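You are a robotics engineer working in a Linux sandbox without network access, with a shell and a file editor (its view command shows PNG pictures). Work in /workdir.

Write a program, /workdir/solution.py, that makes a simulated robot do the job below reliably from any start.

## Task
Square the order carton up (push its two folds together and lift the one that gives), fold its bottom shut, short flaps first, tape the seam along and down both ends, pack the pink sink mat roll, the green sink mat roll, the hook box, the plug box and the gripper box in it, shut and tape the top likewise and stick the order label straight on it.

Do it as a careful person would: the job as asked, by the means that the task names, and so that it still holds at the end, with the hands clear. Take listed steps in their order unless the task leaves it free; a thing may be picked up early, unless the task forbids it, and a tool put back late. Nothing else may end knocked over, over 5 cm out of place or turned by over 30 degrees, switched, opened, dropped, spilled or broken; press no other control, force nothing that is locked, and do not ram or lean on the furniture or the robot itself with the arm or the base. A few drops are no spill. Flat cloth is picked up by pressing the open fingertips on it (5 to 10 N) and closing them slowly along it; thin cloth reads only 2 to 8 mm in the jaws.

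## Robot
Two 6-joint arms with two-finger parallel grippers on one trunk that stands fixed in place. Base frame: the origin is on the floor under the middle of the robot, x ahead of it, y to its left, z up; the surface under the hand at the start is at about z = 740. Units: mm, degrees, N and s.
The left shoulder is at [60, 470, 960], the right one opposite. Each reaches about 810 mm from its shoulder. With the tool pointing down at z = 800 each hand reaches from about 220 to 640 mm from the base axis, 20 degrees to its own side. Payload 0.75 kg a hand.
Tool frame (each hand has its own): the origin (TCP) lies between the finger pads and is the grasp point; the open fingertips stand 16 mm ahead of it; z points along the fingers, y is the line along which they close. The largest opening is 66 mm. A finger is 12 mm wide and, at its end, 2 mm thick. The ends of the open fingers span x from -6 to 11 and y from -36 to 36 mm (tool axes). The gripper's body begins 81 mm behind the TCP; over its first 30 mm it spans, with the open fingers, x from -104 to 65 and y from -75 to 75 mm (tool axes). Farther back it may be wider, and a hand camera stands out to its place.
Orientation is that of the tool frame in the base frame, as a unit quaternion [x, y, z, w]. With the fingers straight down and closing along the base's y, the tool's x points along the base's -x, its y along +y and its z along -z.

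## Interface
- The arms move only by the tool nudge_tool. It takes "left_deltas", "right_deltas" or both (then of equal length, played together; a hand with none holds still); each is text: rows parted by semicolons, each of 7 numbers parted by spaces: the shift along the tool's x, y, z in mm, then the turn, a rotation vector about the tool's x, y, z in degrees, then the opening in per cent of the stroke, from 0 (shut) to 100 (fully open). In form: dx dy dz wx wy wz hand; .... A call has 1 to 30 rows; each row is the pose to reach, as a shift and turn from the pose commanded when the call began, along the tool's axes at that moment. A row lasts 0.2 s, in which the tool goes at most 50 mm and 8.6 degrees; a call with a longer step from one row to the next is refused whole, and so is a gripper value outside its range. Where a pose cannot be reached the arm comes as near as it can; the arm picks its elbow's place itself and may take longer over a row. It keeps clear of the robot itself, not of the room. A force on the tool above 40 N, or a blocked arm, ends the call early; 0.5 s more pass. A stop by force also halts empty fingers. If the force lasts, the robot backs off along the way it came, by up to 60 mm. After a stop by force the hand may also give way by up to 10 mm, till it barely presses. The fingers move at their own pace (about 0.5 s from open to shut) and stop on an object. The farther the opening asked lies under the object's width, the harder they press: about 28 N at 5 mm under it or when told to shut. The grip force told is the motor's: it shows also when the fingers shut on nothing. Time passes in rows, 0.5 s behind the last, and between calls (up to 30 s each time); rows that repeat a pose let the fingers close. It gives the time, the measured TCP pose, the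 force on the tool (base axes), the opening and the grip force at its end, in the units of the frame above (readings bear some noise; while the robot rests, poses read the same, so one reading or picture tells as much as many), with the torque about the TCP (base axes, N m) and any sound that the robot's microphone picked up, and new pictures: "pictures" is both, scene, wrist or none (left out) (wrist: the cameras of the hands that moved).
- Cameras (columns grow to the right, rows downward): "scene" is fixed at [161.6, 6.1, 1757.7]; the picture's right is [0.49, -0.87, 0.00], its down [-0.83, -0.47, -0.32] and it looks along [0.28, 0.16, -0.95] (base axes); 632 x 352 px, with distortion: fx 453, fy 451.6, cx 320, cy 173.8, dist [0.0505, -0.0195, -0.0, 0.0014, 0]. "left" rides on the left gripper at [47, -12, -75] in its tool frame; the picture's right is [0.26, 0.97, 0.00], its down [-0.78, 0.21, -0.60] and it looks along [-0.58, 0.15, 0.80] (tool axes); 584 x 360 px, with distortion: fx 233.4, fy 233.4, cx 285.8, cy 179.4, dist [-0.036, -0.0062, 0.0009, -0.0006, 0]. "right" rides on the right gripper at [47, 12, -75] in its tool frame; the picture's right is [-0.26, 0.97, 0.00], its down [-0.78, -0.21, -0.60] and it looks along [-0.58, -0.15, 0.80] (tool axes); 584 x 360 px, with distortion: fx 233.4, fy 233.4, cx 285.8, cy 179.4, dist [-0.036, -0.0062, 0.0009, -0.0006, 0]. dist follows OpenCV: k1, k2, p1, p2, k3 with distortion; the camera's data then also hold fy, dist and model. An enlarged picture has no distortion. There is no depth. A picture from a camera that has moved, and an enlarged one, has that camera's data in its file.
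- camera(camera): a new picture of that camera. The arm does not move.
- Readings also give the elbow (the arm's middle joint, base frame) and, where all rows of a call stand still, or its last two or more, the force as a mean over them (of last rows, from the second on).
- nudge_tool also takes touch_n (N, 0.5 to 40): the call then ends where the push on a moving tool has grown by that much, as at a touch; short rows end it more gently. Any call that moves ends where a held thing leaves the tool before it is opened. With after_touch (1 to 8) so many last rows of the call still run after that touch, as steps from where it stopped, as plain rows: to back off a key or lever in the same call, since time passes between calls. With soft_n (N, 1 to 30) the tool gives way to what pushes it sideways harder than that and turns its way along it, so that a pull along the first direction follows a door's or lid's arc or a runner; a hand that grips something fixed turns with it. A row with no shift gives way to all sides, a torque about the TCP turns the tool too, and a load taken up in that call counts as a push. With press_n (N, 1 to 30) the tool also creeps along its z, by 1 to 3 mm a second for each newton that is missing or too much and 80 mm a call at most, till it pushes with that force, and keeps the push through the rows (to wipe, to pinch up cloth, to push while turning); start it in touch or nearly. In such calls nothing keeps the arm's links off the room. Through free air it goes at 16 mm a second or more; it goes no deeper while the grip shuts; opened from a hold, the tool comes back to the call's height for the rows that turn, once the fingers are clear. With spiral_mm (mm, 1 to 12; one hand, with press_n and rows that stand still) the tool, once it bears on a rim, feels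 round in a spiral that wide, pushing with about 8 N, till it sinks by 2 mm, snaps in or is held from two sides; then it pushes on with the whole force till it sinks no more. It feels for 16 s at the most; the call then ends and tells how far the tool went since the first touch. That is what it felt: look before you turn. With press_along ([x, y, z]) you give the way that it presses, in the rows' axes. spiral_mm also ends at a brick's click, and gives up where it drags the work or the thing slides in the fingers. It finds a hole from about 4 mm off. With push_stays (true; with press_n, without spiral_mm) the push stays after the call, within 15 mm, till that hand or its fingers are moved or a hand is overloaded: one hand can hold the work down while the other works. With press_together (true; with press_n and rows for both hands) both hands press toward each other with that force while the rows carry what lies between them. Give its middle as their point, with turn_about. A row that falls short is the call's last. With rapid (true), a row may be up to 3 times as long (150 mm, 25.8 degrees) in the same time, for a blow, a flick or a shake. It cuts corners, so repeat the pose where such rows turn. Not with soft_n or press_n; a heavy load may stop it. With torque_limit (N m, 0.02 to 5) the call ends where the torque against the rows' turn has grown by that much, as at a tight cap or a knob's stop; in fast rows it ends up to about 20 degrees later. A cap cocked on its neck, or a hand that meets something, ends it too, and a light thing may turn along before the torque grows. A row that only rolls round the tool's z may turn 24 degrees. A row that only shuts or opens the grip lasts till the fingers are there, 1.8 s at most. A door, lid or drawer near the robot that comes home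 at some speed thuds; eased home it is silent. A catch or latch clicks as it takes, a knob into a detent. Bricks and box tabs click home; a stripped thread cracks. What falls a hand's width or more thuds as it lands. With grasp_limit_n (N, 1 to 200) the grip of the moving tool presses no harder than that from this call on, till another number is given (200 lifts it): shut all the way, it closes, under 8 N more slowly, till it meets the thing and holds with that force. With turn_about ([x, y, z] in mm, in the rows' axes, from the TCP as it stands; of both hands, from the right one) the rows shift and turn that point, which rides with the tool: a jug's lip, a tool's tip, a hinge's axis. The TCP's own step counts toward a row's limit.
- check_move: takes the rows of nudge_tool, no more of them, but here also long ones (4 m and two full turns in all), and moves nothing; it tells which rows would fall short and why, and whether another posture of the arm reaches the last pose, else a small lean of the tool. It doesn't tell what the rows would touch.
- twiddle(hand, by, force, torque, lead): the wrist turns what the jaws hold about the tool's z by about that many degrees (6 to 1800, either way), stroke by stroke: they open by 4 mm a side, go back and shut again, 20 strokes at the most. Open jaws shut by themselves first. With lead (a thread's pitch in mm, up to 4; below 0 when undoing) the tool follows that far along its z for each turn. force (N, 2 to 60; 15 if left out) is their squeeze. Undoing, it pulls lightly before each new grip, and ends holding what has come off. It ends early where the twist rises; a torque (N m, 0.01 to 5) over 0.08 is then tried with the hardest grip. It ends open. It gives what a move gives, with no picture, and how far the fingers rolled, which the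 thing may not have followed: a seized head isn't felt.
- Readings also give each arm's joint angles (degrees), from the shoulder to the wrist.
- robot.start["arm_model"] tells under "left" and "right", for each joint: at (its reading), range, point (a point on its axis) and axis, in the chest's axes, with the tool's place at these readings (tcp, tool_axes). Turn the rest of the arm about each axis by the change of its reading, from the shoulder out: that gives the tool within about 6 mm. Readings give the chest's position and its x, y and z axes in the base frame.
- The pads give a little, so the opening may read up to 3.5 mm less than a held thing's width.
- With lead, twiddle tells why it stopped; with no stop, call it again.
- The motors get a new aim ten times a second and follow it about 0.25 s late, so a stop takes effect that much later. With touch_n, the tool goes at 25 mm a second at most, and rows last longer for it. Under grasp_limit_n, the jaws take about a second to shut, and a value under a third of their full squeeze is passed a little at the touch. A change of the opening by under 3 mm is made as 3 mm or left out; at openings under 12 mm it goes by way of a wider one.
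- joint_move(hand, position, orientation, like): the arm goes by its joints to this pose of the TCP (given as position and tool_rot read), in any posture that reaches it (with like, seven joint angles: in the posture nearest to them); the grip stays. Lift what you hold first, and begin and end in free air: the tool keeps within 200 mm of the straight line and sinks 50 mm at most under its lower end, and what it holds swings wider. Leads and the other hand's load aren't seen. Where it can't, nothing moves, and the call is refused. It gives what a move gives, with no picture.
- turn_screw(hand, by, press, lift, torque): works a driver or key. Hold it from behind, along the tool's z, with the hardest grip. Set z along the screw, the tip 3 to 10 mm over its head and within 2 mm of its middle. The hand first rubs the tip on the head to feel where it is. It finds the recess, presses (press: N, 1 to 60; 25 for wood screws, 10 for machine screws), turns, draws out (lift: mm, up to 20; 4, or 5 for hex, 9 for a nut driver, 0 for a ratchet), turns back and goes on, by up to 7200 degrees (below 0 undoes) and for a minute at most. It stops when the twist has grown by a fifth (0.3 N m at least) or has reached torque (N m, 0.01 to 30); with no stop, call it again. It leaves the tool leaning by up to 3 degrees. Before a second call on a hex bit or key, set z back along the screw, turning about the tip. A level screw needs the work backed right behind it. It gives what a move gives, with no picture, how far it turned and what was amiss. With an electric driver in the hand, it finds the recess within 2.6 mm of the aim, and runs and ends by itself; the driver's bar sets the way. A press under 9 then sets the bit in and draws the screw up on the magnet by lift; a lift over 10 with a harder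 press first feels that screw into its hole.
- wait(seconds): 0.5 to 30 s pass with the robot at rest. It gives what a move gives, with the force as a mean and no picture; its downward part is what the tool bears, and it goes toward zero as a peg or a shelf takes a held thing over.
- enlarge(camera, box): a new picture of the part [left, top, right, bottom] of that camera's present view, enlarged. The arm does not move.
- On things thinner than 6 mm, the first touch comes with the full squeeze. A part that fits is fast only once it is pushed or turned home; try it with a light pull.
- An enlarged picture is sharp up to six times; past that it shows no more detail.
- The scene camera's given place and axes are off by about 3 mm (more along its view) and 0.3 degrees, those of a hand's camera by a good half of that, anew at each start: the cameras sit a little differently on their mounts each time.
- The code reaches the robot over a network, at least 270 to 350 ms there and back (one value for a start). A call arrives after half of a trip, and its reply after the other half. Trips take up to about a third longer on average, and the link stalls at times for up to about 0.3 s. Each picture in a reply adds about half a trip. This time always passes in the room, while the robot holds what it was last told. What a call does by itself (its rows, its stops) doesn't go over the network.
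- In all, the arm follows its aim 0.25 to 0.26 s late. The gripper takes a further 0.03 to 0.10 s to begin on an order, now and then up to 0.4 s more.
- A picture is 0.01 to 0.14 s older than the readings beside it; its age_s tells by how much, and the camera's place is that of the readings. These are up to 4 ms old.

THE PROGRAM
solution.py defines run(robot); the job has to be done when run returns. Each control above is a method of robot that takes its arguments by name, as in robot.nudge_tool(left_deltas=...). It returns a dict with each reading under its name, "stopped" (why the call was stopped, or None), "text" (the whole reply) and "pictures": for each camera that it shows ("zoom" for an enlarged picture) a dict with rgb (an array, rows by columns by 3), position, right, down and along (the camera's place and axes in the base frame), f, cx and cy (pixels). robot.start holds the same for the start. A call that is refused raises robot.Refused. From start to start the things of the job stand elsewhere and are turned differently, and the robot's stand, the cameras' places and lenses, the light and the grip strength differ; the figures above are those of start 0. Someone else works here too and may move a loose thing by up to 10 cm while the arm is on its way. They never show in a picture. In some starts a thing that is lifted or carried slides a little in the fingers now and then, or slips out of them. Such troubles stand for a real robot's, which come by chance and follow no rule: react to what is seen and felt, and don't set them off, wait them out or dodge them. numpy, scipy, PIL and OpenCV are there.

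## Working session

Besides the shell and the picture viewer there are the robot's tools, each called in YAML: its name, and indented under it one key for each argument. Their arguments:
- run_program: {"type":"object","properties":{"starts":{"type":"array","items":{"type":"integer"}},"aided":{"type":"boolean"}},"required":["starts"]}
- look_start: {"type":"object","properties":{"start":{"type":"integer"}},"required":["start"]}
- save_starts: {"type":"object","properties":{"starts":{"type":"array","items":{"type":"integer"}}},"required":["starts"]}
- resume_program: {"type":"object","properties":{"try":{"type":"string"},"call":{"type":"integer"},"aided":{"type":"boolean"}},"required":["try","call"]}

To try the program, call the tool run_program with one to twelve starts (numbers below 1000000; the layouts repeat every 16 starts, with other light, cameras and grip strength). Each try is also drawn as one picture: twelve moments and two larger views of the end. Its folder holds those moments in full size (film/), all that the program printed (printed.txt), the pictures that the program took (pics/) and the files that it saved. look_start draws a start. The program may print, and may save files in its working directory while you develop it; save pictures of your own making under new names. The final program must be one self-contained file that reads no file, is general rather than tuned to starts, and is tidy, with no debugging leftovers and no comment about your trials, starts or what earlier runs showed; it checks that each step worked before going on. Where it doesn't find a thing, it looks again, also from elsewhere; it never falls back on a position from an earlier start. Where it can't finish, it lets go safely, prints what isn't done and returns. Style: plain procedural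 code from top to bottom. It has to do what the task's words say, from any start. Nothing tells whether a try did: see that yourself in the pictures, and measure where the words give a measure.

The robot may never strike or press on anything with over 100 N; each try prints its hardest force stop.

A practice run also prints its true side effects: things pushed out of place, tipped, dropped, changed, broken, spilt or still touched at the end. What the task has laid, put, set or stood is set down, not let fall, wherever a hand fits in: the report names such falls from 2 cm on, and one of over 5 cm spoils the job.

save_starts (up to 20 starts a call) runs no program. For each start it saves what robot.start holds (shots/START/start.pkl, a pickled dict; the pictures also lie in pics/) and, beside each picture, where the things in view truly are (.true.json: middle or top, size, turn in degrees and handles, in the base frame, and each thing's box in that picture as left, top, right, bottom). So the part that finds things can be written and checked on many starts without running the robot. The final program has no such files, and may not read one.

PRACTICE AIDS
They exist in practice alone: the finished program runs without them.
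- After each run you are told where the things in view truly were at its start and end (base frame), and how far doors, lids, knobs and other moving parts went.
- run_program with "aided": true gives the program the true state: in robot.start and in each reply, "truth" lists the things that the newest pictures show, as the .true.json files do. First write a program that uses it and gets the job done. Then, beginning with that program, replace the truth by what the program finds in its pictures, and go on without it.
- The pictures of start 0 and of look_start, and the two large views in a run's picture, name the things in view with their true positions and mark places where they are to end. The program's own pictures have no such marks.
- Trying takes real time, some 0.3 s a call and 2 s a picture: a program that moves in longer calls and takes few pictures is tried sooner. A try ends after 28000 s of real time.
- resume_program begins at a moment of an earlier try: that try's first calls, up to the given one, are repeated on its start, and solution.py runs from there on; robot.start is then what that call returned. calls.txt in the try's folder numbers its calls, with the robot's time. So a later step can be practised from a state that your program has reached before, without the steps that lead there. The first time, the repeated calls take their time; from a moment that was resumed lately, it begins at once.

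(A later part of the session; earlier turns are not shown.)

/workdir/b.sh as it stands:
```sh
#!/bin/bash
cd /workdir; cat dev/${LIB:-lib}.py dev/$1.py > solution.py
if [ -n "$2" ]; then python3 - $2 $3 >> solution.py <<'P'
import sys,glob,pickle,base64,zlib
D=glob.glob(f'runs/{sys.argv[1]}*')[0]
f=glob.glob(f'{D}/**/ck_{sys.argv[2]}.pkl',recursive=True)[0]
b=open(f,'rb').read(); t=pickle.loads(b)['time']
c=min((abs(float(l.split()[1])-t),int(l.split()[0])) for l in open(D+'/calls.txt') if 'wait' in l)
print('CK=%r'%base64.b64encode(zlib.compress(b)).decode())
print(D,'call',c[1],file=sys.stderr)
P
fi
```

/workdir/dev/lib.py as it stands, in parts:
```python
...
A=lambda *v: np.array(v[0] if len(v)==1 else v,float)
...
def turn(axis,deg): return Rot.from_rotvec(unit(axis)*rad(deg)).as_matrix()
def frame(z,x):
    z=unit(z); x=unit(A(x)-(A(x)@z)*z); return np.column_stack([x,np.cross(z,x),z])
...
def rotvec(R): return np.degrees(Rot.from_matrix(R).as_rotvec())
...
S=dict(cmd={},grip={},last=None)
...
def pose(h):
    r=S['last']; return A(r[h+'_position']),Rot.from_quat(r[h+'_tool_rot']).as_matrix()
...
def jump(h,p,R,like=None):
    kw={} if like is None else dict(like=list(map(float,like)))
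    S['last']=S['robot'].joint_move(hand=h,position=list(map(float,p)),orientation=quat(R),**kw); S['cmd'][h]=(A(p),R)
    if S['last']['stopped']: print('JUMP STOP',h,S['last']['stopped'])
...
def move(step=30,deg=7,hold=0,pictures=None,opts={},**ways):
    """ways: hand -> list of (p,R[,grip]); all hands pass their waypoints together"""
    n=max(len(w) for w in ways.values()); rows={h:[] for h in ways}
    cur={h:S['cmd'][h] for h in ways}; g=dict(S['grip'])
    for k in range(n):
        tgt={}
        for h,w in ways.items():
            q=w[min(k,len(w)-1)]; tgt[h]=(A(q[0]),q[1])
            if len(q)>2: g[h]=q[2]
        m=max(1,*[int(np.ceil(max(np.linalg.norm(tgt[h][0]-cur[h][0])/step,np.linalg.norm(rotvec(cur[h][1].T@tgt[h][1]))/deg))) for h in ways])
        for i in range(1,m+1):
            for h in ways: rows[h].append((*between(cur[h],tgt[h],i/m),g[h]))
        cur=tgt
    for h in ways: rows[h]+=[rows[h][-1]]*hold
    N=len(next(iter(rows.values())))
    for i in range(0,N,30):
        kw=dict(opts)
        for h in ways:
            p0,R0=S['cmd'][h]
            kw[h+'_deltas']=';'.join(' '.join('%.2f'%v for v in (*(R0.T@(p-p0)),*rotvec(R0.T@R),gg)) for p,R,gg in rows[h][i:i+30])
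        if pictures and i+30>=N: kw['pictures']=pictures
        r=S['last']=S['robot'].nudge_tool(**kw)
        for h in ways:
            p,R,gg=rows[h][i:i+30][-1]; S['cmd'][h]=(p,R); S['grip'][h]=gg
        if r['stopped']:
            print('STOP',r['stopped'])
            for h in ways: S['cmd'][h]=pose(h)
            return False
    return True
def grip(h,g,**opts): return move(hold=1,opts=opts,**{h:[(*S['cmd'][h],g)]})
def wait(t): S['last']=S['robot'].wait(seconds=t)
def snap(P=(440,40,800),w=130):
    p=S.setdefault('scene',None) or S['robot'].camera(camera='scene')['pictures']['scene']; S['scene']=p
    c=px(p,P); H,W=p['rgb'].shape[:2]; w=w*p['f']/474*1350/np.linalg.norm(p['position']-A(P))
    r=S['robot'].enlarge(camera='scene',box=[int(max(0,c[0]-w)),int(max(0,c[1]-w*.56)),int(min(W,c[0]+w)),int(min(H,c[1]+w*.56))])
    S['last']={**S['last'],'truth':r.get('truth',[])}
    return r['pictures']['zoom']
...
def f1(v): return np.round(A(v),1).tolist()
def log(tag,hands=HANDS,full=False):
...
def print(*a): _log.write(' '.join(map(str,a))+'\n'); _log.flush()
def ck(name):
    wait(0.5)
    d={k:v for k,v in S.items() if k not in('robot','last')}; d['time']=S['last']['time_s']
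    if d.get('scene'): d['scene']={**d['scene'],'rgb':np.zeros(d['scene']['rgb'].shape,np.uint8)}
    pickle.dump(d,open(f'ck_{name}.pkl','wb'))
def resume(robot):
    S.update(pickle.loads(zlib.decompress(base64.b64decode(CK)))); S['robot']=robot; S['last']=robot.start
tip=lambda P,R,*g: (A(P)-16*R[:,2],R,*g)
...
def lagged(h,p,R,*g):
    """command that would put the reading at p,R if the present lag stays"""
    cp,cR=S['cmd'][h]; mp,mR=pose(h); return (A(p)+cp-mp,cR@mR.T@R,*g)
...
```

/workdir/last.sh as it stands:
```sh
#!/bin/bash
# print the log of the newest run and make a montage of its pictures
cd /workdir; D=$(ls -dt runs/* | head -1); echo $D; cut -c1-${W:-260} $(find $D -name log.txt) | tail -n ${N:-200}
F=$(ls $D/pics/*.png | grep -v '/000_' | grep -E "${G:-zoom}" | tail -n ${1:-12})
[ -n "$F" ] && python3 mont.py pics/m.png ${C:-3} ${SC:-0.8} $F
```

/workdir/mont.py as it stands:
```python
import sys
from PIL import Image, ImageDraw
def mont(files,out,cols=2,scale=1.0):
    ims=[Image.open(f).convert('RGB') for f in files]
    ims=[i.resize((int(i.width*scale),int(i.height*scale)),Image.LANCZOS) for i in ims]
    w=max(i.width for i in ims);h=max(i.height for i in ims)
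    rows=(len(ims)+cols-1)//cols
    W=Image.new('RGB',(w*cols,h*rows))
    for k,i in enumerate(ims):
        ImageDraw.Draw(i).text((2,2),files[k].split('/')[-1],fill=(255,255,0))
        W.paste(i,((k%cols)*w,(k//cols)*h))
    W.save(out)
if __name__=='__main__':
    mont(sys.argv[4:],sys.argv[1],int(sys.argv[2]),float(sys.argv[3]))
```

resume_program:
  try: "021_start15"
  call: 83
  aided: true

```text
start 15: the program ran to its end; ended at 208 s after 22 calls; force stops 0; side effects: order carton back bottom is still touched; picture: runs/022_start15/film.png
truly, at the start (base frame, mm): sink mat roll middle [410.0, 310.0, 760.0], turned 0.0 degrees; order carton inside top [395.0, 120.0, 828.0], turned -90.0 degrees; sink mat roll middle [410.0, 385.0, 760.0], turned 0.0 degrees; hook box middle [345.0, -230.0, 757.0], turned 0.0 degrees; plug box middle [440.0, -230.0, 757.0], turned 0.0 degrees; gripper box middle [530.0, -230.0, 755.0], turned 0.0 degrees; order label middle [620.0, 330.0, 815.0], turned -90.0 degrees; order carton left bottom flap middle [350.0, 155.0, 749.0], turned to 0.0 degrees (shut 90.0, open 0.0); order carton back bottom flap middle [346.0, -50.0, 752.0], turned to 0.0 degrees (shut 90.0, open 0.0); order carton left wall middle [440.0, 155.0, 749.0], turned to 2.0 degrees (shut 90.0, open 0.0); order carton front bottom flap middle [346.0, 120.0, 742.0], turned to 0.0 degrees (shut 90.0, open 0.0); order carton back wall middle [440.0, -50.0, 752.0], turned to 178.0 degrees (shut 90.0, open 0.0); order carton left top flap middle [530.0, 155.0, 749.0], turned to 0.0 degrees (shut 90.0, open 0.0); order carton back top flap middle [534.0, -50.0, 752.0], turned to 0.0 degrees (shut 90.0, open 0.0); order carton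 front top flap middle [534.0, 120.0, 742.0], turned to 0.0 degrees (shut 90.0, open 0.0); label feeder middle [646.0, 330.0, 777.0], turned -90.0 degrees
truly, at the end (base frame, mm): order carton middle [323.0, -37.0, 876.0], turned -90.0 degrees; sink mat roll middle [413.0, 302.0, 760.0], turned 0.0 degrees; order carton inside top [410.0, -38.0, 921.0], turned -90.0 degrees; sink mat roll middle [410.0, 385.0, 760.0], turned 0.0 degrees; hook box middle [348.0, -241.0, 757.0], turned -2.0 degrees; plug box middle [440.0, -230.0, 757.0], turned 0.0 degrees; gripper box middle [530.0, -230.0, 755.0], turned 0.0 degrees; order label middle [620.0, 330.0, 815.0], turned -90.0 degrees; order carton left bottom flap middle [412.0, 83.0, 964.0], turned to 18.7 degrees (shut 90.0, open 0.0); order carton back bottom flap middle [496.0, -13.0, 970.0], turned to -0.7 degrees (shut 90.0, open 0.0); order carton left wall middle [410.0, 97.0, 876.0], turned to 98.3 degrees (shut 90.0, open 0.0); order carton back wall middle [495.0, -13.0, 876.0], turned to 81.7 degrees (shut 90.0, open 0.0); order carton right bottom flap middle [409.0, -147.0, 966.0], turned to 0.0 degrees (shut 90.0, open 0.0); order carton front bottom flap middle [323.0, -37.0, 970.0], turned to -1.1 degrees (shut 90.0, open 0.0); order carton right wall middle [409.0, -147.0, 876.0], turned to 98.3 degrees (shut 90.0, open 0.0); order carton left top flap middle [410.0, 97.0, 787.0], turned to -0.2 degrees (shut 90.0, open 0.0)
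truly, parts that move: order carton left bottom flap turns from 90 (shut) to 0 (open) degrees: 0 at the start, 0 to 40.2 on the way, 18.7 at the end; order carton back bottom flap turns from 90 (shut) to 0 (open) degrees: 0 at the start, -7.4 to 0.4 on the way, -0.7 at the end; order carton left wall turns from 90 (shut) to 0 (open) degrees: 2 at the start, 2 to 115.9 on the way, 98.3 at the end; order carton front bottom flap turns from 90 (shut) to 0 (open) degrees: 0 at the start, -1.9 to 1.2 on the way, -1.1 at the end; order carton back wall turns from 90 (shut) to 0 (open) degrees: 178 at the start, 64.1 to 178 on the way, 81.7 at the end; order carton left top flap turns from 90 (shut) to 0 (open) degrees: 0 at the start, -0.2 to 0 on the way, -0.2 at the end; order carton back top flap turns from 90 (shut) to 0 (open) degrees: 0 at the start, 0 to 0.8 on the way, 0.8 at the end; order carton front top flap turns from 90 (shut) to 0 (open) degrees: 0 at the start, 0 to 0 on the way, 0 at the end
```

```bash
cd /workdir; G="zoom|left" C=4 SC=0.6 ./last.sh
```

```text
runs/022_start15
up t=147.7 | l p=[388, 112, 1057] e=[-6, -5, -5] F=[4, -6, 3] w=65.9 | r p=[489, -33, 994] e=[4, -3, 2] F=[-1, -4, 8] w=2.3 || babo=-1 bato=1 bawa=89 frbo=-1 lebo=20 lewa=91 ribo=0 riwa=91 in=[402, -8, 921],-90.0
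pre t=152.5 | l p=[399, 143, 1012] e=[-4, -2, 5] F=[1, 0, 2] w=0.0 | r p=[489, -33, 994] e=[4, -3, 2] F=[-1, -2, 8] w=2.3 || babo=-1 bato=1 bawa=89 frbo=-1 lebo=20 lewa=91 ribo=0 riwa=91 in=[402, -8, 921],-90.0
th30.0 t=154.9 | l p=[401, 105, 987] e=[-2, 5, 1] F=[-3, 7, 1] w=0.0 | r p=[489, -33, 994] e=[4, -3, 2] F=[0, -2, 8] w=2.3 || babo=-1 bawa=80 frbo=-1 lebo=20 leto=-0 lewa=100 ribo=0 riwa=100 in=[404, -34, 921],-90.0
th60.0 t=156.7 | l p=[400, 84, 968] e=[-4, 6, 1] F=[-7, 10, 2] w=0.0 | r p=[492, -36, 994] e=[6, -6, 1] F=[2, -2, 7] w=3.1 || babo=-6 bawa=68 frbo=-1 lebo=21 leto=-0 lewa=112 ribo=0 riwa=112 in=[413, -75, 921],-88.0
th90.0 t=158.6 | l p=[400, 79, 941] e=[-3, 8, 1] F=[-8, 14, 4] w=0.0 | r p=[499, -44, 994] e=[14, -14, 1] F=[3, -5, 8] w=3.5 || babo=-7 bawa=65 frbo=-1 lebo=21 leto=-0 lewa=115 ribo=0 riwa=115 in=[423, -90, 921],-89.0
rel t=161.3 | l p=[397, 100, 985] e=[-6, -6, -5] F=[4, -3, -1] w=0.0 | r p=[494, -39, 994] e=[9, -9, 1] F=[0, -5, 9] w=2.3 || babo=-1 bawa=81 frbo=-1 lebo=19 leto=-0 lewa=99 ribo=0 riwa=99 in=[409, -38, 921],-90.0
rel t=170.1 | l p=[397, 101, 986] e=[-6, -5, -4] F=[4, -3, -1] w=0.0 | r p=[494, -38, 994] e=[9, -8, 1] F=[0, -4, 8] w=2.3 || babo=-1 bawa=82 frbo=-1 lebo=19 leto=-0 lewa=98 ribo=0 riwa=98 in=[409, -36, 921],-90.0
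th82.0 t=172.5 | l p=[401, 79, 948] e=[-2, 8, 1] F=[-9, 12, 4] w=0.0 | r p=[498, -43, 993] e=[13, -13, 0] F=[3, -4, 8] w=3.5 || babo=-7 bawa=65 frbo=-1 lebo=20 leto=-0 lewa=115 ribo=0 riwa=115 in=[421, -89, 921],-89.0
th97.0 t=173.9 | l p=[400, 78, 936] e=[-3, 8, 2] F=[-8, 12, 5] w=0.0 | r p=[500, -45, 994] e=[15, -15, 1] F=[2, -4, 8] w=3.5 || babo=-7 bawa=64 frbo=-1 lebo=20 leto=-0 lewa=116 ribo=0 riwa=116 in=[424, -93, 921],-89.0
th112.0 t=175.3 | l p=[401, 75, 937] e=[-2, 3, 15] F=[-9, 15, 14] w=0.0 | r p=[502, -47, 993] e=[17, -17, 0] F=[4, -5, 8] w=3.5 || babo=-7 bawa=64 frbo=-1 lebo=20 leto=-0 lewa=116 ribo=0 riwa=116 in=[427, -95, 921],-90.0
rel t=178.9 | l p=[397, 101, 984] e=[-6, -5, -5] F=[5, -3, -1] w=0.0 | r p=[497, -42, 994] e=[12, -12, 1] F=[0, -4, 9] w=2.3 || babo=-1 bawa=83 frbo=-1 lebo=18 leto=-0 lewa=97 ribo=0 riwa=97 in=[411, -36, 921],-90.0
rel t=187.7 | l p=[396, 102, 985] e=[-6, -5, -5] F=[4, -3, -1] w=0.0 | r p=[496, -41, 994] e=[11, -11, 1] F=[0, -4, 9] w=2.3 || babo=-1 bawa=83 frbo=-1 lebo=18 leto=-0 lewa=97 ribo=0 riwa=97 in=[410, -35, 921],-90.0
th105.0 t=190.5 | l p=[405, 80, 936] e=[2, 9, 9] F=[-9, 16, 10] w=0.0 | r p=[503, -48, 993] e=[18, -18, 0] F=[4, -6, 7] w=3.5 || babo=-7 bawa=66 frbo=-1 lebo=21 leto=-0 lewa=114 ribo=0 riwa=114 in=[424, -91, 921],-90.0
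th120.0 t=192.0 | l p=[405, 78, 937] e=[2, 4, 21] F=[-10, 16, 18] w=0.0 | r p=[504, -49, 993] e=[19, -19, 0] F=[4, -4, 9] w=3.5 || babo=-7 bawa=66 frbo=-1 lebo=21 leto=-0 lewa=114 ribo=0 riwa=114 in=[426, -92, 921],-90.0
th135.0 t=193.4 | l p=[404, 76, 937] e=[1, -4, 32] F=[-9, 12, 21] w=0.0 | r p=[504, -49, 993] e=[19, -19, 0] F=[4, -4, 8] w=3.5 || babo=-7 bawa=66 frbo=-1 lebo=20 leto=-0 lewa=114 ribo=0 riwa=114 in=[426, -92, 921],-90.0
rel t=197.1 | l p=[397, 101, 985] e=[-6, -6, -5] F=[5, -3, 0] w=0.0 | r p=[496, -41, 994] e=[11, -11, 0] F=[1, -4, 9] w=2.3 || babo=-1 bawa=82 frbo=-1 lebo=19 leto=-0 lewa=98 ribo=0 riwa=98 in=[410, -38, 921],-90.0
rel t=205.9 | l p=[396, 102, 986] e=[-6, -4, -4] F=[4, -3, -1] w=0.0 | r p=[495, -40, 994] e=[10, -10, 0] F=[0, -4, 8] w=2.3 || babo=-1 bawa=82 frbo=-1 lebo=19 leto=-0 lewa=98 ribo=0 riwa=98 in=[410, -38, 921],-90.0
```

View /workdir/pics/m.png

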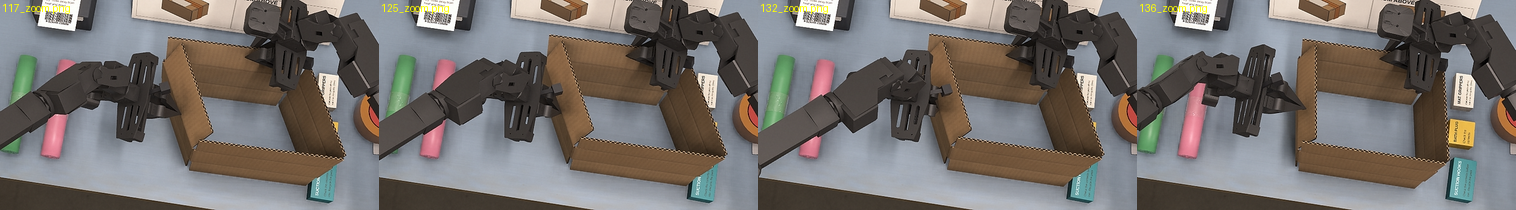

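```bash
cd /workdir
cat > dev/e10.py <<'E'
def run(robot):
    resume(robot)
    C=A(403,-8,923)
    p,R=S['cmd']['right']; grip('right',60)
    move(right=[(p-70*R[:,2]+A(0,0,10),R)]); log('rfree')
    RB=turn(X,60)@frame(-Z,Y)
    move(right=[(A(430,-200,1060),turn(X,35)@frame(-Z,-X)),tip(C+A(0,-170,50),RB,100),tip(C+A(0,-140,-8),RB,100)]); 
    move(step=6,right=[tip(C+A(0,-121,-8),RB,100)]); log('back'); snap()
    ck('f')
    H=C+122*Y
    def push(al,lean,r=62,b=20,x=15,g=100,out=0):
        M=turn(X,al); R=turn(X,lean)@turn(Y,-b)@frame(-Z,-X)
        P=H+M@A(x,2+out,r)+A(0,-5,6)
        return P-R@A(0,33*g/100,16),R,g
    move(step=10,deg=4,hold=2,left=[push(42,35,r=55)]); log('open')
    lean=lambda al: np.interp(al,[40,90,135],[30,-10,-15])
    def go(ths,out=0,step=8): move(step=step,deg=5,hold=1,left=[push(th,lean(th),55,out=out) for th in ths])
    for top in (90,112,135):
        for th in np.linspace(top-36,top,4): go([th],0); log(f'th{th}')
        snap()
        go(np.linspace(top,55,4)[1:],20,12); log('rel')
        wait(8); log('rel')
    snap()
    ck('g')
E
./b.sh e10 021 e
```

```text
runs/021_start15 call 77
```

resume_program:
  try: "021_start15"
  call: 77
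  aided: true

```text
start 15: the program ran to its end; ended at 209 s after 30 calls; force stops 0; side effects: none; picture: runs/023_start15/film.png
truly, at the start (base frame, mm): sink mat roll middle [410.0, 310.0, 760.0], turned 0.0 degrees; order carton inside top [395.0, 120.0, 828.0], turned -90.0 degrees; sink mat roll middle [410.0, 385.0, 760.0], turned 0.0 degrees; hook box middle [345.0, -230.0, 757.0], turned 0.0 degrees; plug box middle [440.0, -230.0, 757.0], turned 0.0 degrees; gripper box middle [530.0, -230.0, 755.0], turned 0.0 degrees; order label middle [620.0, 330.0, 815.0], turned -90.0 degrees; order carton left bottom flap middle [350.0, 155.0, 749.0], turned to 0.0 degrees (shut 90.0, open 0.0); order carton back bottom flap middle [346.0, -50.0, 752.0], turned to 0.0 degrees (shut 90.0, open 0.0); order carton left wall middle [440.0, 155.0, 749.0], turned to 2.0 degrees (shut 90.0, open 0.0); order carton front bottom flap middle [346.0, 120.0, 742.0], turned to 0.0 degrees (shut 90.0, open 0.0); order carton back wall middle [440.0, -50.0, 752.0], turned to 178.0 degrees (shut 90.0, open 0.0); order carton left top flap middle [530.0, 155.0, 749.0], turned to 0.0 degrees (shut 90.0, open 0.0); order carton back top flap middle [534.0, -50.0, 752.0], turned to 0.0 degrees (shut 90.0, open 0.0); order carton front top flap middle [534.0, 120.0, 742.0], turned to 0.0 degrees (shut 90.0, open 0.0); label feeder middle [646.0, 330.0, 777.0], turned -90.0 degrees
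truly, at the end (base frame, mm): order carton middle [319.0, 4.0, 876.0], turned -88.0 degrees; sink mat roll middle [413.0, 302.0, 760.0], turned 0.0 degrees; sink mat roll middle [410.0, 385.0, 760.0], turned 0.0 degrees; hook box middle [345.0, -230.0, 757.0], turned 0.0 degrees; plug box middle [440.0, -230.0, 757.0], turned 0.0 degrees; gripper box middle [530.0, -230.0, 755.0], turned 0.0 degrees; order label middle [620.0, 330.0, 815.0], turned -90.0 degrees; order carton right wall middle [409.0, -113.0, 876.0], turned to 91.2 degrees (shut 90.0, open 0.0); order carton left bottom flap middle [404.0, 89.0, 933.0], turned to 77.4 degrees (shut 90.0, open 0.0); order carton right bottom flap middle [409.0, -113.0, 966.0], turned to 0.0 degrees (shut 90.0, open 0.0); order carton back bottom flap middle [492.0, 13.0, 970.0], turned to -0.3 degrees (shut 90.0, open 0.0); order carton front bottom flap middle [318.0, 4.0, 970.0], turned to -0.2 degrees (shut 90.0, open 0.0); order carton left wall middle [402.0, 131.0, 876.0], turned to 91.2 degrees (shut 90.0, open 0.0); order carton right top flap middle [409.0, -113.0, 787.0], turned to 0.1 degrees (shut 90.0, open 0.0); order carton back wall middle [492.0, 13.0, 876.0], turned to 88.8 degrees (shut 90.0, open 0.0); order carton left top flap middle [402.0, 131.0, 787.0], turned to -0.2 degrees (shut 90.0, open 0.0)
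truly, parts that move: order carton left bottom flap turns from 90 (shut) to 0 (open) degrees: 0 at the start, 0 to 139.7 on the way, 77.4 at the end; order carton back bottom flap turns from 90 (shut) to 0 (open) degrees: 0 at the start, -0.5 to 0.4 on the way, -0.3 at the end; order carton left wall turns from 90 (shut) to 0 (open) degrees: 2 at the start, 2 to 91.4 on the way, 91.2 at the end; order carton front bottom flap turns from 90 (shut) to 0 (open) degrees: 0 at the start, -0.2 to 1.2 on the way, -0.2 at the end; order carton back wall turns from 90 (shut) to 0 (open) degrees: 178 at the start, 88.6 to 178 on the way, 88.8 at the end; order carton left top flap turns from 90 (shut) to 0 (open) degrees: 0 at the start, -0.2 to 0 on the way, -0.2 at the end; order carton back top flap turns from 90 (shut) to 0 (open) degrees: 0 at the start, 0 to 0.5 on the way, 0.5 at the end; order carton front top flap turns from 90 (shut) to 0 (open) degrees: 0 at the start, 0 to 0 on the way, 0 at the end
```

```bash
cd /workdir; G="zoom|left" C=5 SC=0.55 ./last.sh
```

```text
runs/023_start15
rfree t=139.9 | l p=[421, 77, 970] e=[6, 6, -2] F=[-3, 7, 4] w=2.3 | r p=[484, -68, 1033] e=[-1, 3, -27] F=[1, 1, -2] w=39.4 || babo=-0 bawa=89 frbo=1 lebo=40 leto=-0 lewa=91 ribo=0 riwa=91 in=[402, -9, 921],-90.0
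back t=148.4 | l p=[421, 76, 969] e=[6, 6, -2] F=[-2, 6, 4] w=2.3 | r p=[401, -150, 914] e=[-2, -7, -9] F=[-4, -4, 0] w=65.9 || babo=-0 bawa=89 frbo=1 lebo=41 lewa=91 ribo=0 rito=0 riwa=91 in=[402, -9, 921],-90.0
open t=151.5 | l p=[417, 67, 960] e=[5, 29, -4] F=[-3, 6, 0] w=65.9 | r p=[401, -149, 914] e=[-2, -6, -8] F=[-3, -4, 1] w=65.9 || babo=-0 bawa=90 frbo=1 lebo=26 lewa=90 ribo=0 rito=0 riwa=90 in=[401, -7, 921],-90.0
th54.0 t=153.3 | l p=[416, 58, 956] e=[3, 29, -10] F=[4, -7, 5] w=65.9 | r p=[402, -149, 915] e=[-1, -6, -8] F=[-3, -4, 1] w=65.9 || babo=-0 bawa=90 frbo=1 lebo=38 lewa=90 ribo=0 rito=0 riwa=90 in=[402, -7, 921],-90.0
th66.0 t=154.8 | l p=[416, 52, 957] e=[3, 28, -6] F=[4, -5, 6] w=65.9 | r p=[402, -149, 915] e=[-1, -6, -8] F=[-3, -4, 0] w=65.9 || babo=-0 bawa=90 frbo=1 lebo=50 lewa=90 ribo=0 rito=0 riwa=90 in=[404, -7, 921],-90.0
th78.0 t=156.3 | l p=[415, 48, 954] e=[3, 25, -4] F=[4, -7, 5] w=65.9 | r p=[402, -149, 915] e=[-1, -6, -8] F=[-3, -4, 2] w=65.9 || babo=-0 bawa=90 frbo=1 lebo=66 lewa=90 ribo=0 rito=0 riwa=90 in=[404, -7, 921],-90.0
th90.0 t=157.7 | l p=[414, 48, 948] e=[1, 24, -4] F=[4, -7, 5] w=65.5 | r p=[402, -148, 915] e=[-1, -6, -8] F=[-3, -3, 1] w=65.9 || babo=-0 bawa=90 frbo=1 lebo=84 lewa=90 ribo=0 rito=0 riwa=90 in=[402, -7, 921],-90.0
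rel t=160.6 | l p=[414, 68, 977] e=[1, 28, -6] F=[-6, 10, -1] w=65.9 | r p=[401, -147, 915] e=[-2, -4, -8] F=[-2, -2, 0] w=65.9 || babo=-0 bawa=90 frbo=1 lebo=43 lewa=90 ribo=0 rito=0 riwa=90 in=[402, -5, 921],-90.0
rel t=169.4 | l p=[414, 67, 977] e=[1, 27, -6] F=[-4, 7, -1] w=65.9 | r p=[401, -146, 915] e=[-2, -4, -8] F=[-2, -2, 1] w=65.9 || babo=-0 bawa=90 frbo=1 lebo=43 lewa=90 ribo=0 rito=0 riwa=90 in=[402, -5, 921],-90.0
th76.0 t=171.2 | l p=[413, 49, 949] e=[0, 26, -10] F=[3, -6, 4] w=65.9 | r p=[401, -146, 915] e=[-2, -4, -8] F=[-1, -2, 1] w=65.9 || babo=-0 bawa=90 frbo=0 lebo=72 lewa=90 ribo=0 rito=0 riwa=90 in=[403, -5, 921],-90.0
th88.0 t=172.7 | l p=[413, 49, 946] e=[0, 26, -7] F=[3, -5, 5] w=65.9 | r p=[401, -146, 915] e=[-2, -4, -8] F=[-1, -2, 0] w=65.9 || babo=-0 bawa=90 frbo=0 lebo=85 lewa=90 ribo=0 rito=0 riwa=90 in=[403, -5, 921],-90.0
th100.0 t=174.1 | l p=[414, 51, 937] e=[1, 26, -5] F=[3, -5, 3] w=65.9 | r p=[402, -146, 915] e=[-2, -4, -8] F=[-1, -1, 1] w=65.9 || babo=-0 bawa=90 frbo=0 lebo=100 lewa=90 ribo=0 rito=0 riwa=90 in=[403, -5, 921],-90.0
th112.0 t=175.5 | l p=[414, 54, 927] e=[1, 26, -5] F=[2, -3, 4] w=65.5 | r p=[402, -146, 915] e=[-2, -4, -8] F=[-1, -1, 1] w=65.9 || babo=-0 bawa=90 frbo=0 lebo=115 lewa=90 ribo=0 rito=0 riwa=90 in=[403, -5, 921],-90.0
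rel t=179.2 | l p=[414, 68, 977] e=[1, 27, -6] F=[-4, 8, -2] w=65.9 | r p=[402, -146, 915] e=[-2, -3, -8] F=[-2, -1, 1] w=65.9 || babo=-0 bawa=90 frbo=0 lebo=61 lewa=90 ribo=0 rito=0 riwa=90 in=[404, -1, 921],-89.0
rel t=188.0 | l p=[414, 67, 977] e=[1, 27, -6] F=[-2, 4, -1] w=65.9 | r p=[401, -146, 915] e=[-2, -3, -8] F=[-1, -1, 1] w=65.9 || babo=-0 bawa=90 frbo=0 lebo=61 lewa=90 ribo=0 rito=0 riwa=90 in=[404, -1, 921],-89.0
th99.0 t=190.3 | l p=[415, 53, 935] e=[3, 28, -8] F=[4, -4, 4] w=65.9 | r p=[401, -146, 915] e=[-2, -3, -8] F=[-1, -1, 1] w=65.9 || babo=-0 bawa=89 frbo=-0 lebo=102 lewa=91 ribo=0 rito=0 riwa=91 in=[405, -4, 921],-89.0
th111.0 t=191.8 | l p=[416, 55, 927] e=[3, 27, -5] F=[2, -5, 3] w=65.9 | r p=[401, -146, 915] e=[-2, -3, -8] F=[0, -1, 0] w=65.9 || babo=-0 bawa=89 frbo=-0 lebo=114 lewa=91 ribo=0 rito=0 riwa=91 in=[405, -4, 921],-89.0
th123.0 t=193.2 | l p=[414, 57, 918] e=[2, 24, -6] F=[5, -6, 4] w=65.5 | r p=[401, -146, 915] e=[-2, -3, -8] F=[0, -1, 1] w=65.9 || babo=-0 bawa=89 frbo=-0 lebo=128 lewa=91 ribo=0 rito=0 riwa=91 in=[405, -4, 921],-89.0
th135.0 t=194.7 | l p=[414, 64, 910] e=[2, 23, -4] F=[3, -7, 3] w=65.5 | r p=[401, -146, 915] e=[-2, -3, -8] F=[-1, -1, 0] w=65.9 || babo=-0 bawa=89 frbo=-0 lebo=140 lewa=91 ribo=0 rito=0 riwa=91 in=[404, -4, 921],-89.0
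rel t=198.6 | l p=[414, 67, 977] e=[1, 27, -5] F=[-5, 8, -2] w=65.9 | r p=[401, -145, 915] e=[-2, -3, -8] F=[0, -1, 1] w=65.9 || babo=-0 bawa=89 frbo=-0 lebo=77 lewa=91 ribo=0 rito=0 riwa=91 in=[405, 7, 921],-88.0
rel t=207.4 | l p=[414, 66, 977] e=[1, 26, -5] F=[-2, 4, 0] w=65.9 | r p=[401, -145, 915] e=[-2, -2, -8] F=[0, 0, 0] w=65.9 || babo=-0 bawa=89 frbo=-0 lebo=77 lewa=91 ribo=0 rito=0 riwa=91 in=[405, 7, 921],-88.0
```

View /workdir/pics/m.png

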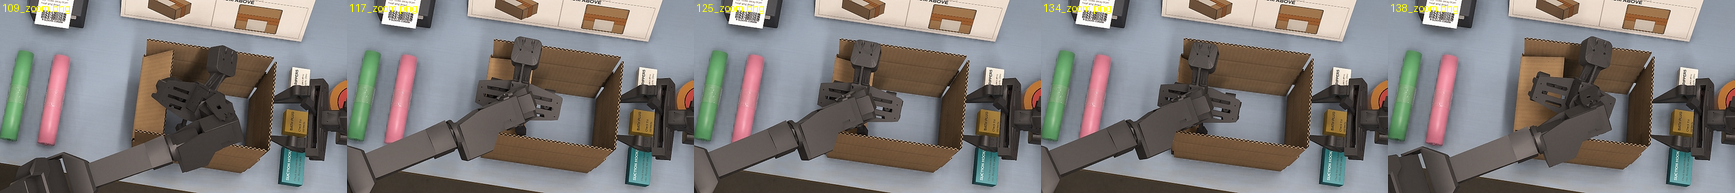

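```bash
cd /workdir
python3 - <<'E'
s=open('dev/lib.py').read()
s=s.replace("        if r['stopped']:\n            print('STOP'","        if 'short' in r['text'] or 'reach' in r['text']: print('TEXT',r['text'][:300])\n        if r['stopped']:\n            print('STOP'")
open('dev/lib.py','w').write(s)
E
cat > dev/e11.py <<'E'
def run(robot):
    resume(robot)
    p,R=pose('left'); jump('left',p+5*Z,R)
    C=A(403,-4,923)
    H=C+122*Y
    def push(al,lean,r=62,b=20,x=15,g=100,out=0):
        M=turn(X,al); R=turn(X,lean)@turn(Y,-b)@frame(-Z,-X)
        P=H+M@A(x,2+out,r)+A(0,0,4)
        return P-R@A(0,33*g/100,16),R,g
    lean=lambda al: np.interp(al,[40,90,135,165],[10,-10,-10,15])
    def go(ths,out=0,step=8): move(step=step,deg=5,hold=1,left=[push(th,lean(th),45,out=out) for th in ths])
    for top,t in ((135,30),(150,0.5),(165,0.5),(165,30)):
        go(np.linspace(70,top,6)); log(f'th{top}'); wait(t); log('held')
        snap()
        go(np.linspace(top,70,5)[1:],15,12); log('rel')
        wait(8); log('rel')
    ck('h')
E
./b.sh e11 023 g
```

```text
runs/023_start15 call 107
```

resume_program:
  try: "023_start15"
  call: 107
  aided: true

```text
start 15: the program ran to its end; ended at 341 s after 22 calls; force stops 0; side effects: none; picture: runs/024_start15/film.png
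truly, at the start (base frame, mm): sink mat roll middle [410.0, 310.0, 760.0], turned 0.0 degrees; order carton inside top [395.0, 120.0, 828.0], turned -90.0 degrees; sink mat roll middle [410.0, 385.0, 760.0], turned 0.0 degrees; hook box middle [345.0, -230.0, 757.0], turned 0.0 degrees; plug box middle [440.0, -230.0, 757.0], turned 0.0 degrees; gripper box middle [530.0, -230.0, 755.0], turned 0.0 degrees; order label middle [620.0, 330.0, 815.0], turned -90.0 degrees; order carton left bottom flap middle [350.0, 155.0, 749.0], turned to 0.0 degrees (shut 90.0, open 0.0); order carton back bottom flap middle [346.0, -50.0, 752.0], turned to 0.0 degrees (shut 90.0, open 0.0); order carton left wall middle [440.0, 155.0, 749.0], turned to 2.0 degrees (shut 90.0, open 0.0); order carton front bottom flap middle [346.0, 120.0, 742.0], turned to 0.0 degrees (shut 90.0, open 0.0); order carton back wall middle [440.0, -50.0, 752.0], turned to 178.0 degrees (shut 90.0, open 0.0); order carton left top flap middle [530.0, 155.0, 749.0], turned to 0.0 degrees (shut 90.0, open 0.0); order carton back top flap middle [534.0, -50.0, 752.0], turned to 0.0 degrees (shut 90.0, open 0.0); order carton front top flap middle [534.0, 120.0, 742.0], turned to 0.0 degrees (shut 90.0, open 0.0); label feeder middle [646.0, 330.0, 777.0], turned -90.0 degrees
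truly, at the end (base frame, mm): order carton middle [313.0, 77.0, 876.0], turned -87.0 degrees; sink mat roll middle [413.0, 302.0, 760.0], turned 0.0 degrees; order carton inside top [400.0, 81.0, 921.0], turned -87.0 degrees; sink mat roll middle [410.0, 385.0, 760.0], turned 0.0 degrees; hook box middle [345.0, -230.0, 757.0], turned 0.0 degrees; plug box middle [440.0, -230.0, 757.0], turned 0.0 degrees; gripper box middle [530.0, -230.0, 755.0], turned 0.0 degrees; order label middle [620.0, 330.0, 815.0], turned -90.0 degrees; order carton back bottom flap middle [487.0, 79.0, 970.0], turned to -0.3 degrees (shut 90.0, open 0.0); order carton right bottom flap middle [405.0, -44.0, 966.0], turned to 0.0 degrees (shut 90.0, open 0.0); order carton front bottom flap middle [313.0, 77.0, 970.0], turned to -0.4 degrees (shut 90.0, open 0.0); order carton right wall middle [405.0, -44.0, 876.0], turned to 87.9 degrees (shut 90.0, open 0.0); order carton left bottom flap middle [395.0, 158.0, 934.0], turned to 76.2 degrees (shut 90.0, open 0.0); order carton back wall middle [487.0, 79.0, 876.0], turned to 92.1 degrees (shut 90.0, open 0.0); order carton right top flap middle [405.0, -44.0, 787.0], turned to 0.1 degrees (shut 90.0, open 0.0); order carton left wall middle [395.0, 200.0, 876.0], turned to 87.9 degrees (shut 90.0, open 0.0)
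truly, parts that move: order carton left bottom flap turns from 90 (shut) to 0 (open) degrees: 0 at the start, 0 to 139.7 on the way, 76.2 at the end; order carton back bottom flap turns from 90 (shut) to 0 (open) degrees: 0 at the start, -0.3 to 0 on the way, -0.3 at the end; order carton left wall turns from 90 (shut) to 0 (open) degrees: 2 at the start, 2 to 91.4 on the way, 87.9 at the end; order carton front bottom flap turns from 90 (shut) to 0 (open) degrees: 0 at the start, -0.4 to 1.2 on the way, -0.4 at the end; order carton back wall turns from 90 (shut) to 0 (open) degrees: 178 at the start, 88.6 to 178 on the way, 92.1 at the end; order carton left top flap turns from 90 (shut) to 0 (open) degrees: 0 at the start, -0.2 to 0 on the way, -0.2 at the end; order carton back top flap turns from 90 (shut) to 0 (open) degrees: 0 at the start, 0 to 0.9 on the way, 0.9 at the end; order carton front top flap turns from 90 (shut) to 0 (open) degrees: 0 at the start, 0 to 0 on the way, 0 at the end
```

```bash
cd /workdir; G="zoom|left" C=5 SC=0.55 ./last.sh | sed 's/| r p.*||/||/'
```

```text
runs/024_start15
th135 t=214.3 | l p=[408, 53, 901] e=[-5, -2, -16] F=[5, -6, 1] w=65.5 || babo=-0 bawa=89 frbo=-0 lebo=124 lewa=91 ribo=0 rito=0 riwa=91 in=[402, 23, 921],-87.0
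held t=245.1 | l p=[408, 55, 903] e=[-4, 0, -14] F=[2, -4, 0] w=65.5 || babo=-0 bawa=89 frbo=-0 lebo=122 lewa=91 ribo=0 rito=0 riwa=91 in=[403, 26, 921],-87.0
rel t=248.6 | l p=[411, 53, 964] e=[-2, 4, -11] F=[-3, 5, -2] w=65.9 || babo=-0 bawa=89 frbo=-0 lebo=77 lewa=91 ribo=0 rito=0 riwa=91 in=[404, 29, 921],-87.0
rel t=257.4 | l p=[411, 52, 964] e=[-2, 3, -10] F=[-3, 5, -1] w=65.9 || babo=-0 bawa=89 frbo=-0 lebo=77 lewa=91 ribo=0 rito=0 riwa=91 in=[404, 29, 921],-87.0
th150 t=261.0 | l p=[410, 63, 895] e=[-2, 3, -8] F=[-4, 4, 1] w=65.5 || babo=-0 bato=1 bawa=91 frbo=-0 lebo=122 lewa=89 ribo=0 riwa=89 in=[404, 43, 921],-86.0
held t=262.4 | l p=[410, 63, 895] e=[-2, 3, -8] F=[-3, 5, 1] w=65.5 || babo=-0 bato=1 bawa=91 frbo=-0 lebo=122 lewa=89 ribo=0 riwa=89 in=[404, 43, 921],-86.0
rel t=265.9 | l p=[412, 53, 964] e=[-1, 4, -11] F=[-4, 7, -1] w=65.9 || babo=-0 bawa=91 frbo=-0 lebo=77 lewa=89 ribo=0 rito=0 riwa=89 in=[401, 46, 921],-86.0
rel t=274.8 | l p=[412, 52, 964] e=[-1, 3, -10] F=[-3, 5, -1] w=65.9 || babo=-0 bawa=91 frbo=-0 lebo=77 lewa=89 ribo=0 rito=0 riwa=89 in=[401, 46, 921],-86.0
th165 t=278.9 | l p=[410, 73, 881] e=[-3, 4, -9] F=[-4, 7, 0] w=65.5 || babo=-0 bato=1 bawa=92 frbo=-0 lebo=97 lewa=88 ribo=0 riwa=88 in=[401, 78, 921],-87.0
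held t=280.2 | l p=[410, 73, 882] e=[-3, 4, -8] F=[-4, 6, 0] w=65.9 || babo=-0 bato=1 bawa=92 frbo=-0 lebo=96 lewa=88 ribo=0 riwa=88 in=[401, 78, 921],-87.0
rel t=283.7 | l p=[411, 53, 963] e=[-1, 4, -11] F=[-4, 6, -2] w=65.9 || babo=-0 bawa=92 frbo=-0 lebo=77 lewa=88 ribo=0 rito=0 riwa=88 in=[400, 78, 921],-87.0
rel t=292.5 | l p=[411, 52, 964] e=[-1, 3, -11] F=[-3, 5, -1] w=65.9 || babo=-0 bawa=92 frbo=-0 lebo=77 lewa=88 ribo=0 rito=0 riwa=88 in=[400, 78, 921],-87.0
th165 t=296.6 | l p=[411, 74, 880] e=[-2, 5, -10] F=[-4, 6, 1] w=65.9 || babo=-0 bato=1 bawa=92 frbo=-0 lebo=76 lewa=88 ribo=0 riwa=88 in=[400, 81, 921],-87.0
held t=327.5 | l p=[411, 72, 880] e=[-2, 3, -10] F=[-2, 3, 0] w=65.9 || babo=-0 bato=1 bawa=92 frbo=-0 lebo=76 lewa=88 ribo=0 riwa=88 in=[400, 81, 921],-87.0
rel t=331.0 | l p=[412, 53, 963] e=[-1, 4, -11] F=[-4, 6, -1] w=65.9 || babo=-0 bawa=92 frbo=-0 lebo=76 lewa=88 ribo=0 rito=0 riwa=88 in=[400, 81, 921],-87.0
rel t=339.8 | l p=[412, 52, 964] e=[-1, 3, -11] F=[-3, 5, -1] w=65.9 || babo=-0 bawa=92 frbo=-0 lebo=76 lewa=88 ribo=0 rito=0 riwa=88 in=[400, 81, 921],-87.0
```

```bash
cd /workdir
cat > dev/e12.py <<'E'
def run(robot):
    resume(robot)
    p,R=pose('left'); jump('left',p+5*Z,R)
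    move(left=[(p+A(0,30,100),turn(X,-30)@R)])
    H=A(318,35,927)
    def pinch(al,b=30,r=62,g=0):
        M=turn(Y,al); R=M@turn(X,-b)@frame(-Z,Y)
        return H+M@A(0,0,r),R,g
    p,R,_=pinch(0)
    move(left=[(p+A(0,40,90),R,100)]); log('pre')
    move(step=12,hold=1,left=[lagged('left',p,R,100)]); log('at')
    grip('left',0); log('grip')
    for al in (8,16,24,32,40):
        move(step=8,deg=4,hold=1,left=[lagged('left',*pinch(al))]); log(f'al{al}'); print('   ',f1(rotvec(pose('left')[1].T@S['cmd']['left'][1])),S['last']['left_wrist_torque'])
        if al in (16,40): snap()
E
./b.sh e12 023 g
```

```text
runs/023_start15 call 107
```

resume_program:
  try: "023_start15"
  call: 107
  aided: true

```text
start 15: the program ran to its end; ended at 229 s after 12 calls; force stops 1, the hardest at 40 N; side effects: order carton front bottom is still touched; picture: runs/025_start15/film.png
truly, at the start (base frame, mm): sink mat roll middle [410.0, 310.0, 760.0], turned 0.0 degrees; order carton inside top [395.0, 120.0, 828.0], turned -90.0 degrees; sink mat roll middle [410.0, 385.0, 760.0], turned 0.0 degrees; hook box middle [345.0, -230.0, 757.0], turned 0.0 degrees; plug box middle [440.0, -230.0, 757.0], turned 0.0 degrees; gripper box middle [530.0, -230.0, 755.0], turned 0.0 degrees; order label middle [620.0, 330.0, 815.0], turned -90.0 degrees; order carton left bottom flap middle [350.0, 155.0, 749.0], turned to 0.0 degrees (shut 90.0, open 0.0); order carton back bottom flap middle [346.0, -50.0, 752.0], turned to 0.0 degrees (shut 90.0, open 0.0); order carton left wall middle [440.0, 155.0, 749.0], turned to 2.0 degrees (shut 90.0, open 0.0); order carton front bottom flap middle [346.0, 120.0, 742.0], turned to 0.0 degrees (shut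 90.0, open 0.0); order carton back wall middle [440.0, -50.0, 752.0], turned to 178.0 degrees (shut 90.0, open 0.0); order carton left top flap middle [530.0, 155.0, 749.0], turned to 0.0 degrees (shut 90.0, open 0.0); order carton back top flap middle [534.0, -50.0, 752.0], turned to 0.0 degrees (shut 90.0, open 0.0); order carton front top flap middle [534.0, 120.0, 742.0], turned to 0.0 degrees (shut 90.0, open 0.0); label feeder middle [646.0, 330.0, 777.0], turned -90.0 degrees
truly, at the end (base frame, mm): order carton middle [320.0, 2.0, 876.0], turned -89.0 degrees; sink mat roll middle [413.0, 302.0, 760.0], turned 0.0 degrees; order carton inside top [407.0, 3.0, 921.0], turned -89.0 degrees; sink mat roll middle [410.0, 385.0, 760.0], turned 0.0 degrees; hook box middle [345.0, -230.0, 757.0], turned 0.0 degrees; plug box middle [440.0, -230.0, 757.0], turned 0.0 degrees; gripper box middle [530.0, -230.0, 755.0], turned 0.0 degrees; order label middle [620.0, 330.0, 815.0], turned -90.0 degrees; order carton front bottom flap middle [342.0, 3.0, 964.0], turned to 30.1 degrees (shut 90.0, open 0.0); order carton right wall middle [408.0, -114.0, 876.0], turned to 93.2 degrees (shut 90.0, open 0.0); order carton right bottom flap middle [408.0, -114.0, 966.0], turned to -0.2 degrees (shut 90.0, open 0.0); order carton left bottom flap middle [408.0, 88.0, 931.0], turned to 79.6 degrees (shut 90.0, open 0.0); order carton right top flap middle [408.0, -113.0, 787.0], turned to 0.1 degrees (shut 90.0, open 0.0); order carton back bottom flap middle [499.0, 14.0, 970.0], turned to -7.8 degrees (shut 90.0, open 0.0); order carton left wall middle [405.0, 130.0, 876.0], turned to 93.2 degrees (shut 90.0, open 0.0); order carton back wall middle [493.0, 14.0,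 876.0], turned to 86.8 degrees (shut 90.0, open 0.0)
truly, parts that move: order carton left bottom flap turns from 90 (shut) to 0 (open) degrees: 0 at the start, 0 to 79.6 on the way, 79.6 at the end; order carton back bottom flap turns from 90 (shut) to 0 (open) degrees: 0 at the start, -8.4 to 0 on the way, -7.8 at the end; order carton left wall turns from 90 (shut) to 0 (open) degrees: 2 at the start, 2 to 93.4 on the way, 93.2 at the end; order carton front bottom flap turns from 90 (shut) to 0 (open) degrees: 0 at the start, -2.1 to 30.4 on the way, 30.1 at the end; order carton back wall turns from 90 (shut) to 0 (open) degrees: 178 at the start, 86.6 to 178 on the way, 86.8 at the end; order carton left top flap turns from 90 (shut) to 0 (open) degrees: 0 at the start, 0 to 0 on the way, 0 at the end; order carton back top flap turns from 90 (shut) to 0 (open) degrees: 0 at the start, 0 to 0 on the way, 0 at the end; order carton front top flap turns from 90 (shut) to 0 (open) degrees: 0 at the start, 0 to 0 on the way, 0 at the end
```

```bash
cd /workdir; G="zoom|left" C=2 SC=0.8 ./last.sh | sed 's/| r p.*||/||/'
```

```text
runs/025_start15
pre t=215.6 | l p=[316, 75, 1065] e=[-2, 0, -14] F=[-2, 0, -1] w=65.9 || babo=-0 bawa=89 frbo=-0 lebo=77 lewa=91 ribo=0 rito=0 riwa=91 in=[405, 7, 921],-88.0
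at t=218.2 | l p=[322, 38, 999] e=[2, 3, -5] F=[0, 0, 2] w=65.9 || babo=-0 bawa=89 frbo=-0 lebo=77 lewa=91 ribo=0 rito=0 riwa=91 in=[405, 7, 921],-88.0
grip t=220.0 | l p=[321, 36, 998] e=[1, 1, -5] F=[1, -1, 4] w=2.3 || babo=-0 bawa=90 frbo=-2 lebo=77 lewa=90 ribo=0 rito=0 riwa=90 in=[408, 5, 921],-90.0
al8 t=221.6 | l p=[328, 36, 999] e=[3, 2, 5] F=[-2, 4, 10] w=2.3 || babo=-0 bawa=90 frbo=4 lebo=77 lewa=90 ribo=0 rito=0 riwa=90 in=[408, 4, 921],-90.0
    [0.6, 0.8, 0.1] [-0.03, -0.21, 0.13]
al16 t=223.2 | l p=[337, 35, 999] e=[5, 2, 18] F=[-4, 8, 18] w=2.3 || babo=-0 bawa=90 frbo=12 lebo=77 lewa=90 ribo=0 rito=0 riwa=90 in=[408, 4, 921],-90.0
    [1.3, 2.1, -0.4] [0.06, -0.25, 0.05]
al24 t=225.4 | l p=[346, 35, 997] e=[8, 1, 32] F=[-4, 11, 24] w=2.3 || babo=-0 bawa=88 frbo=22 lebo=78 lewa=92 ribo=0 rito=0 riwa=92 in=[405, 4, 921],-90.0
    [1.3, 3.9, -1.1] [0.16, -0.07, -0.07]
al32 t=227.1 | l p=[352, 35, 994] e=[9, 1, 46] F=[-7, 14, 32] w=2.3 || babo=-8 bawa=87 frbo=30 lebo=79 lewa=93 ribo=0 rito=0 riwa=93 in=[402, 4, 921],-90.0
    [0.9, 5.0, -2.3] [0.16, -0.08, -0.03]
STOP stopped in row 3 (left hand): the force on the tool passed its limit at 40 N (the readings are from after the stop); the commanded pose is now the measured one
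al40 t=228.5 | l p=[358, 34, 994] e=[0, 0, 0] F=[3, -4, 4] w=2.7 || babo=-8 bawa=87 frbo=30 lebo=80 lewa=93 ribo=-0 rito=0 riwa=93 in=[407, 3, 921],-89.0
    [0.0, 0.0, 0.0] [-0.06, -0.25, 0.01]
```

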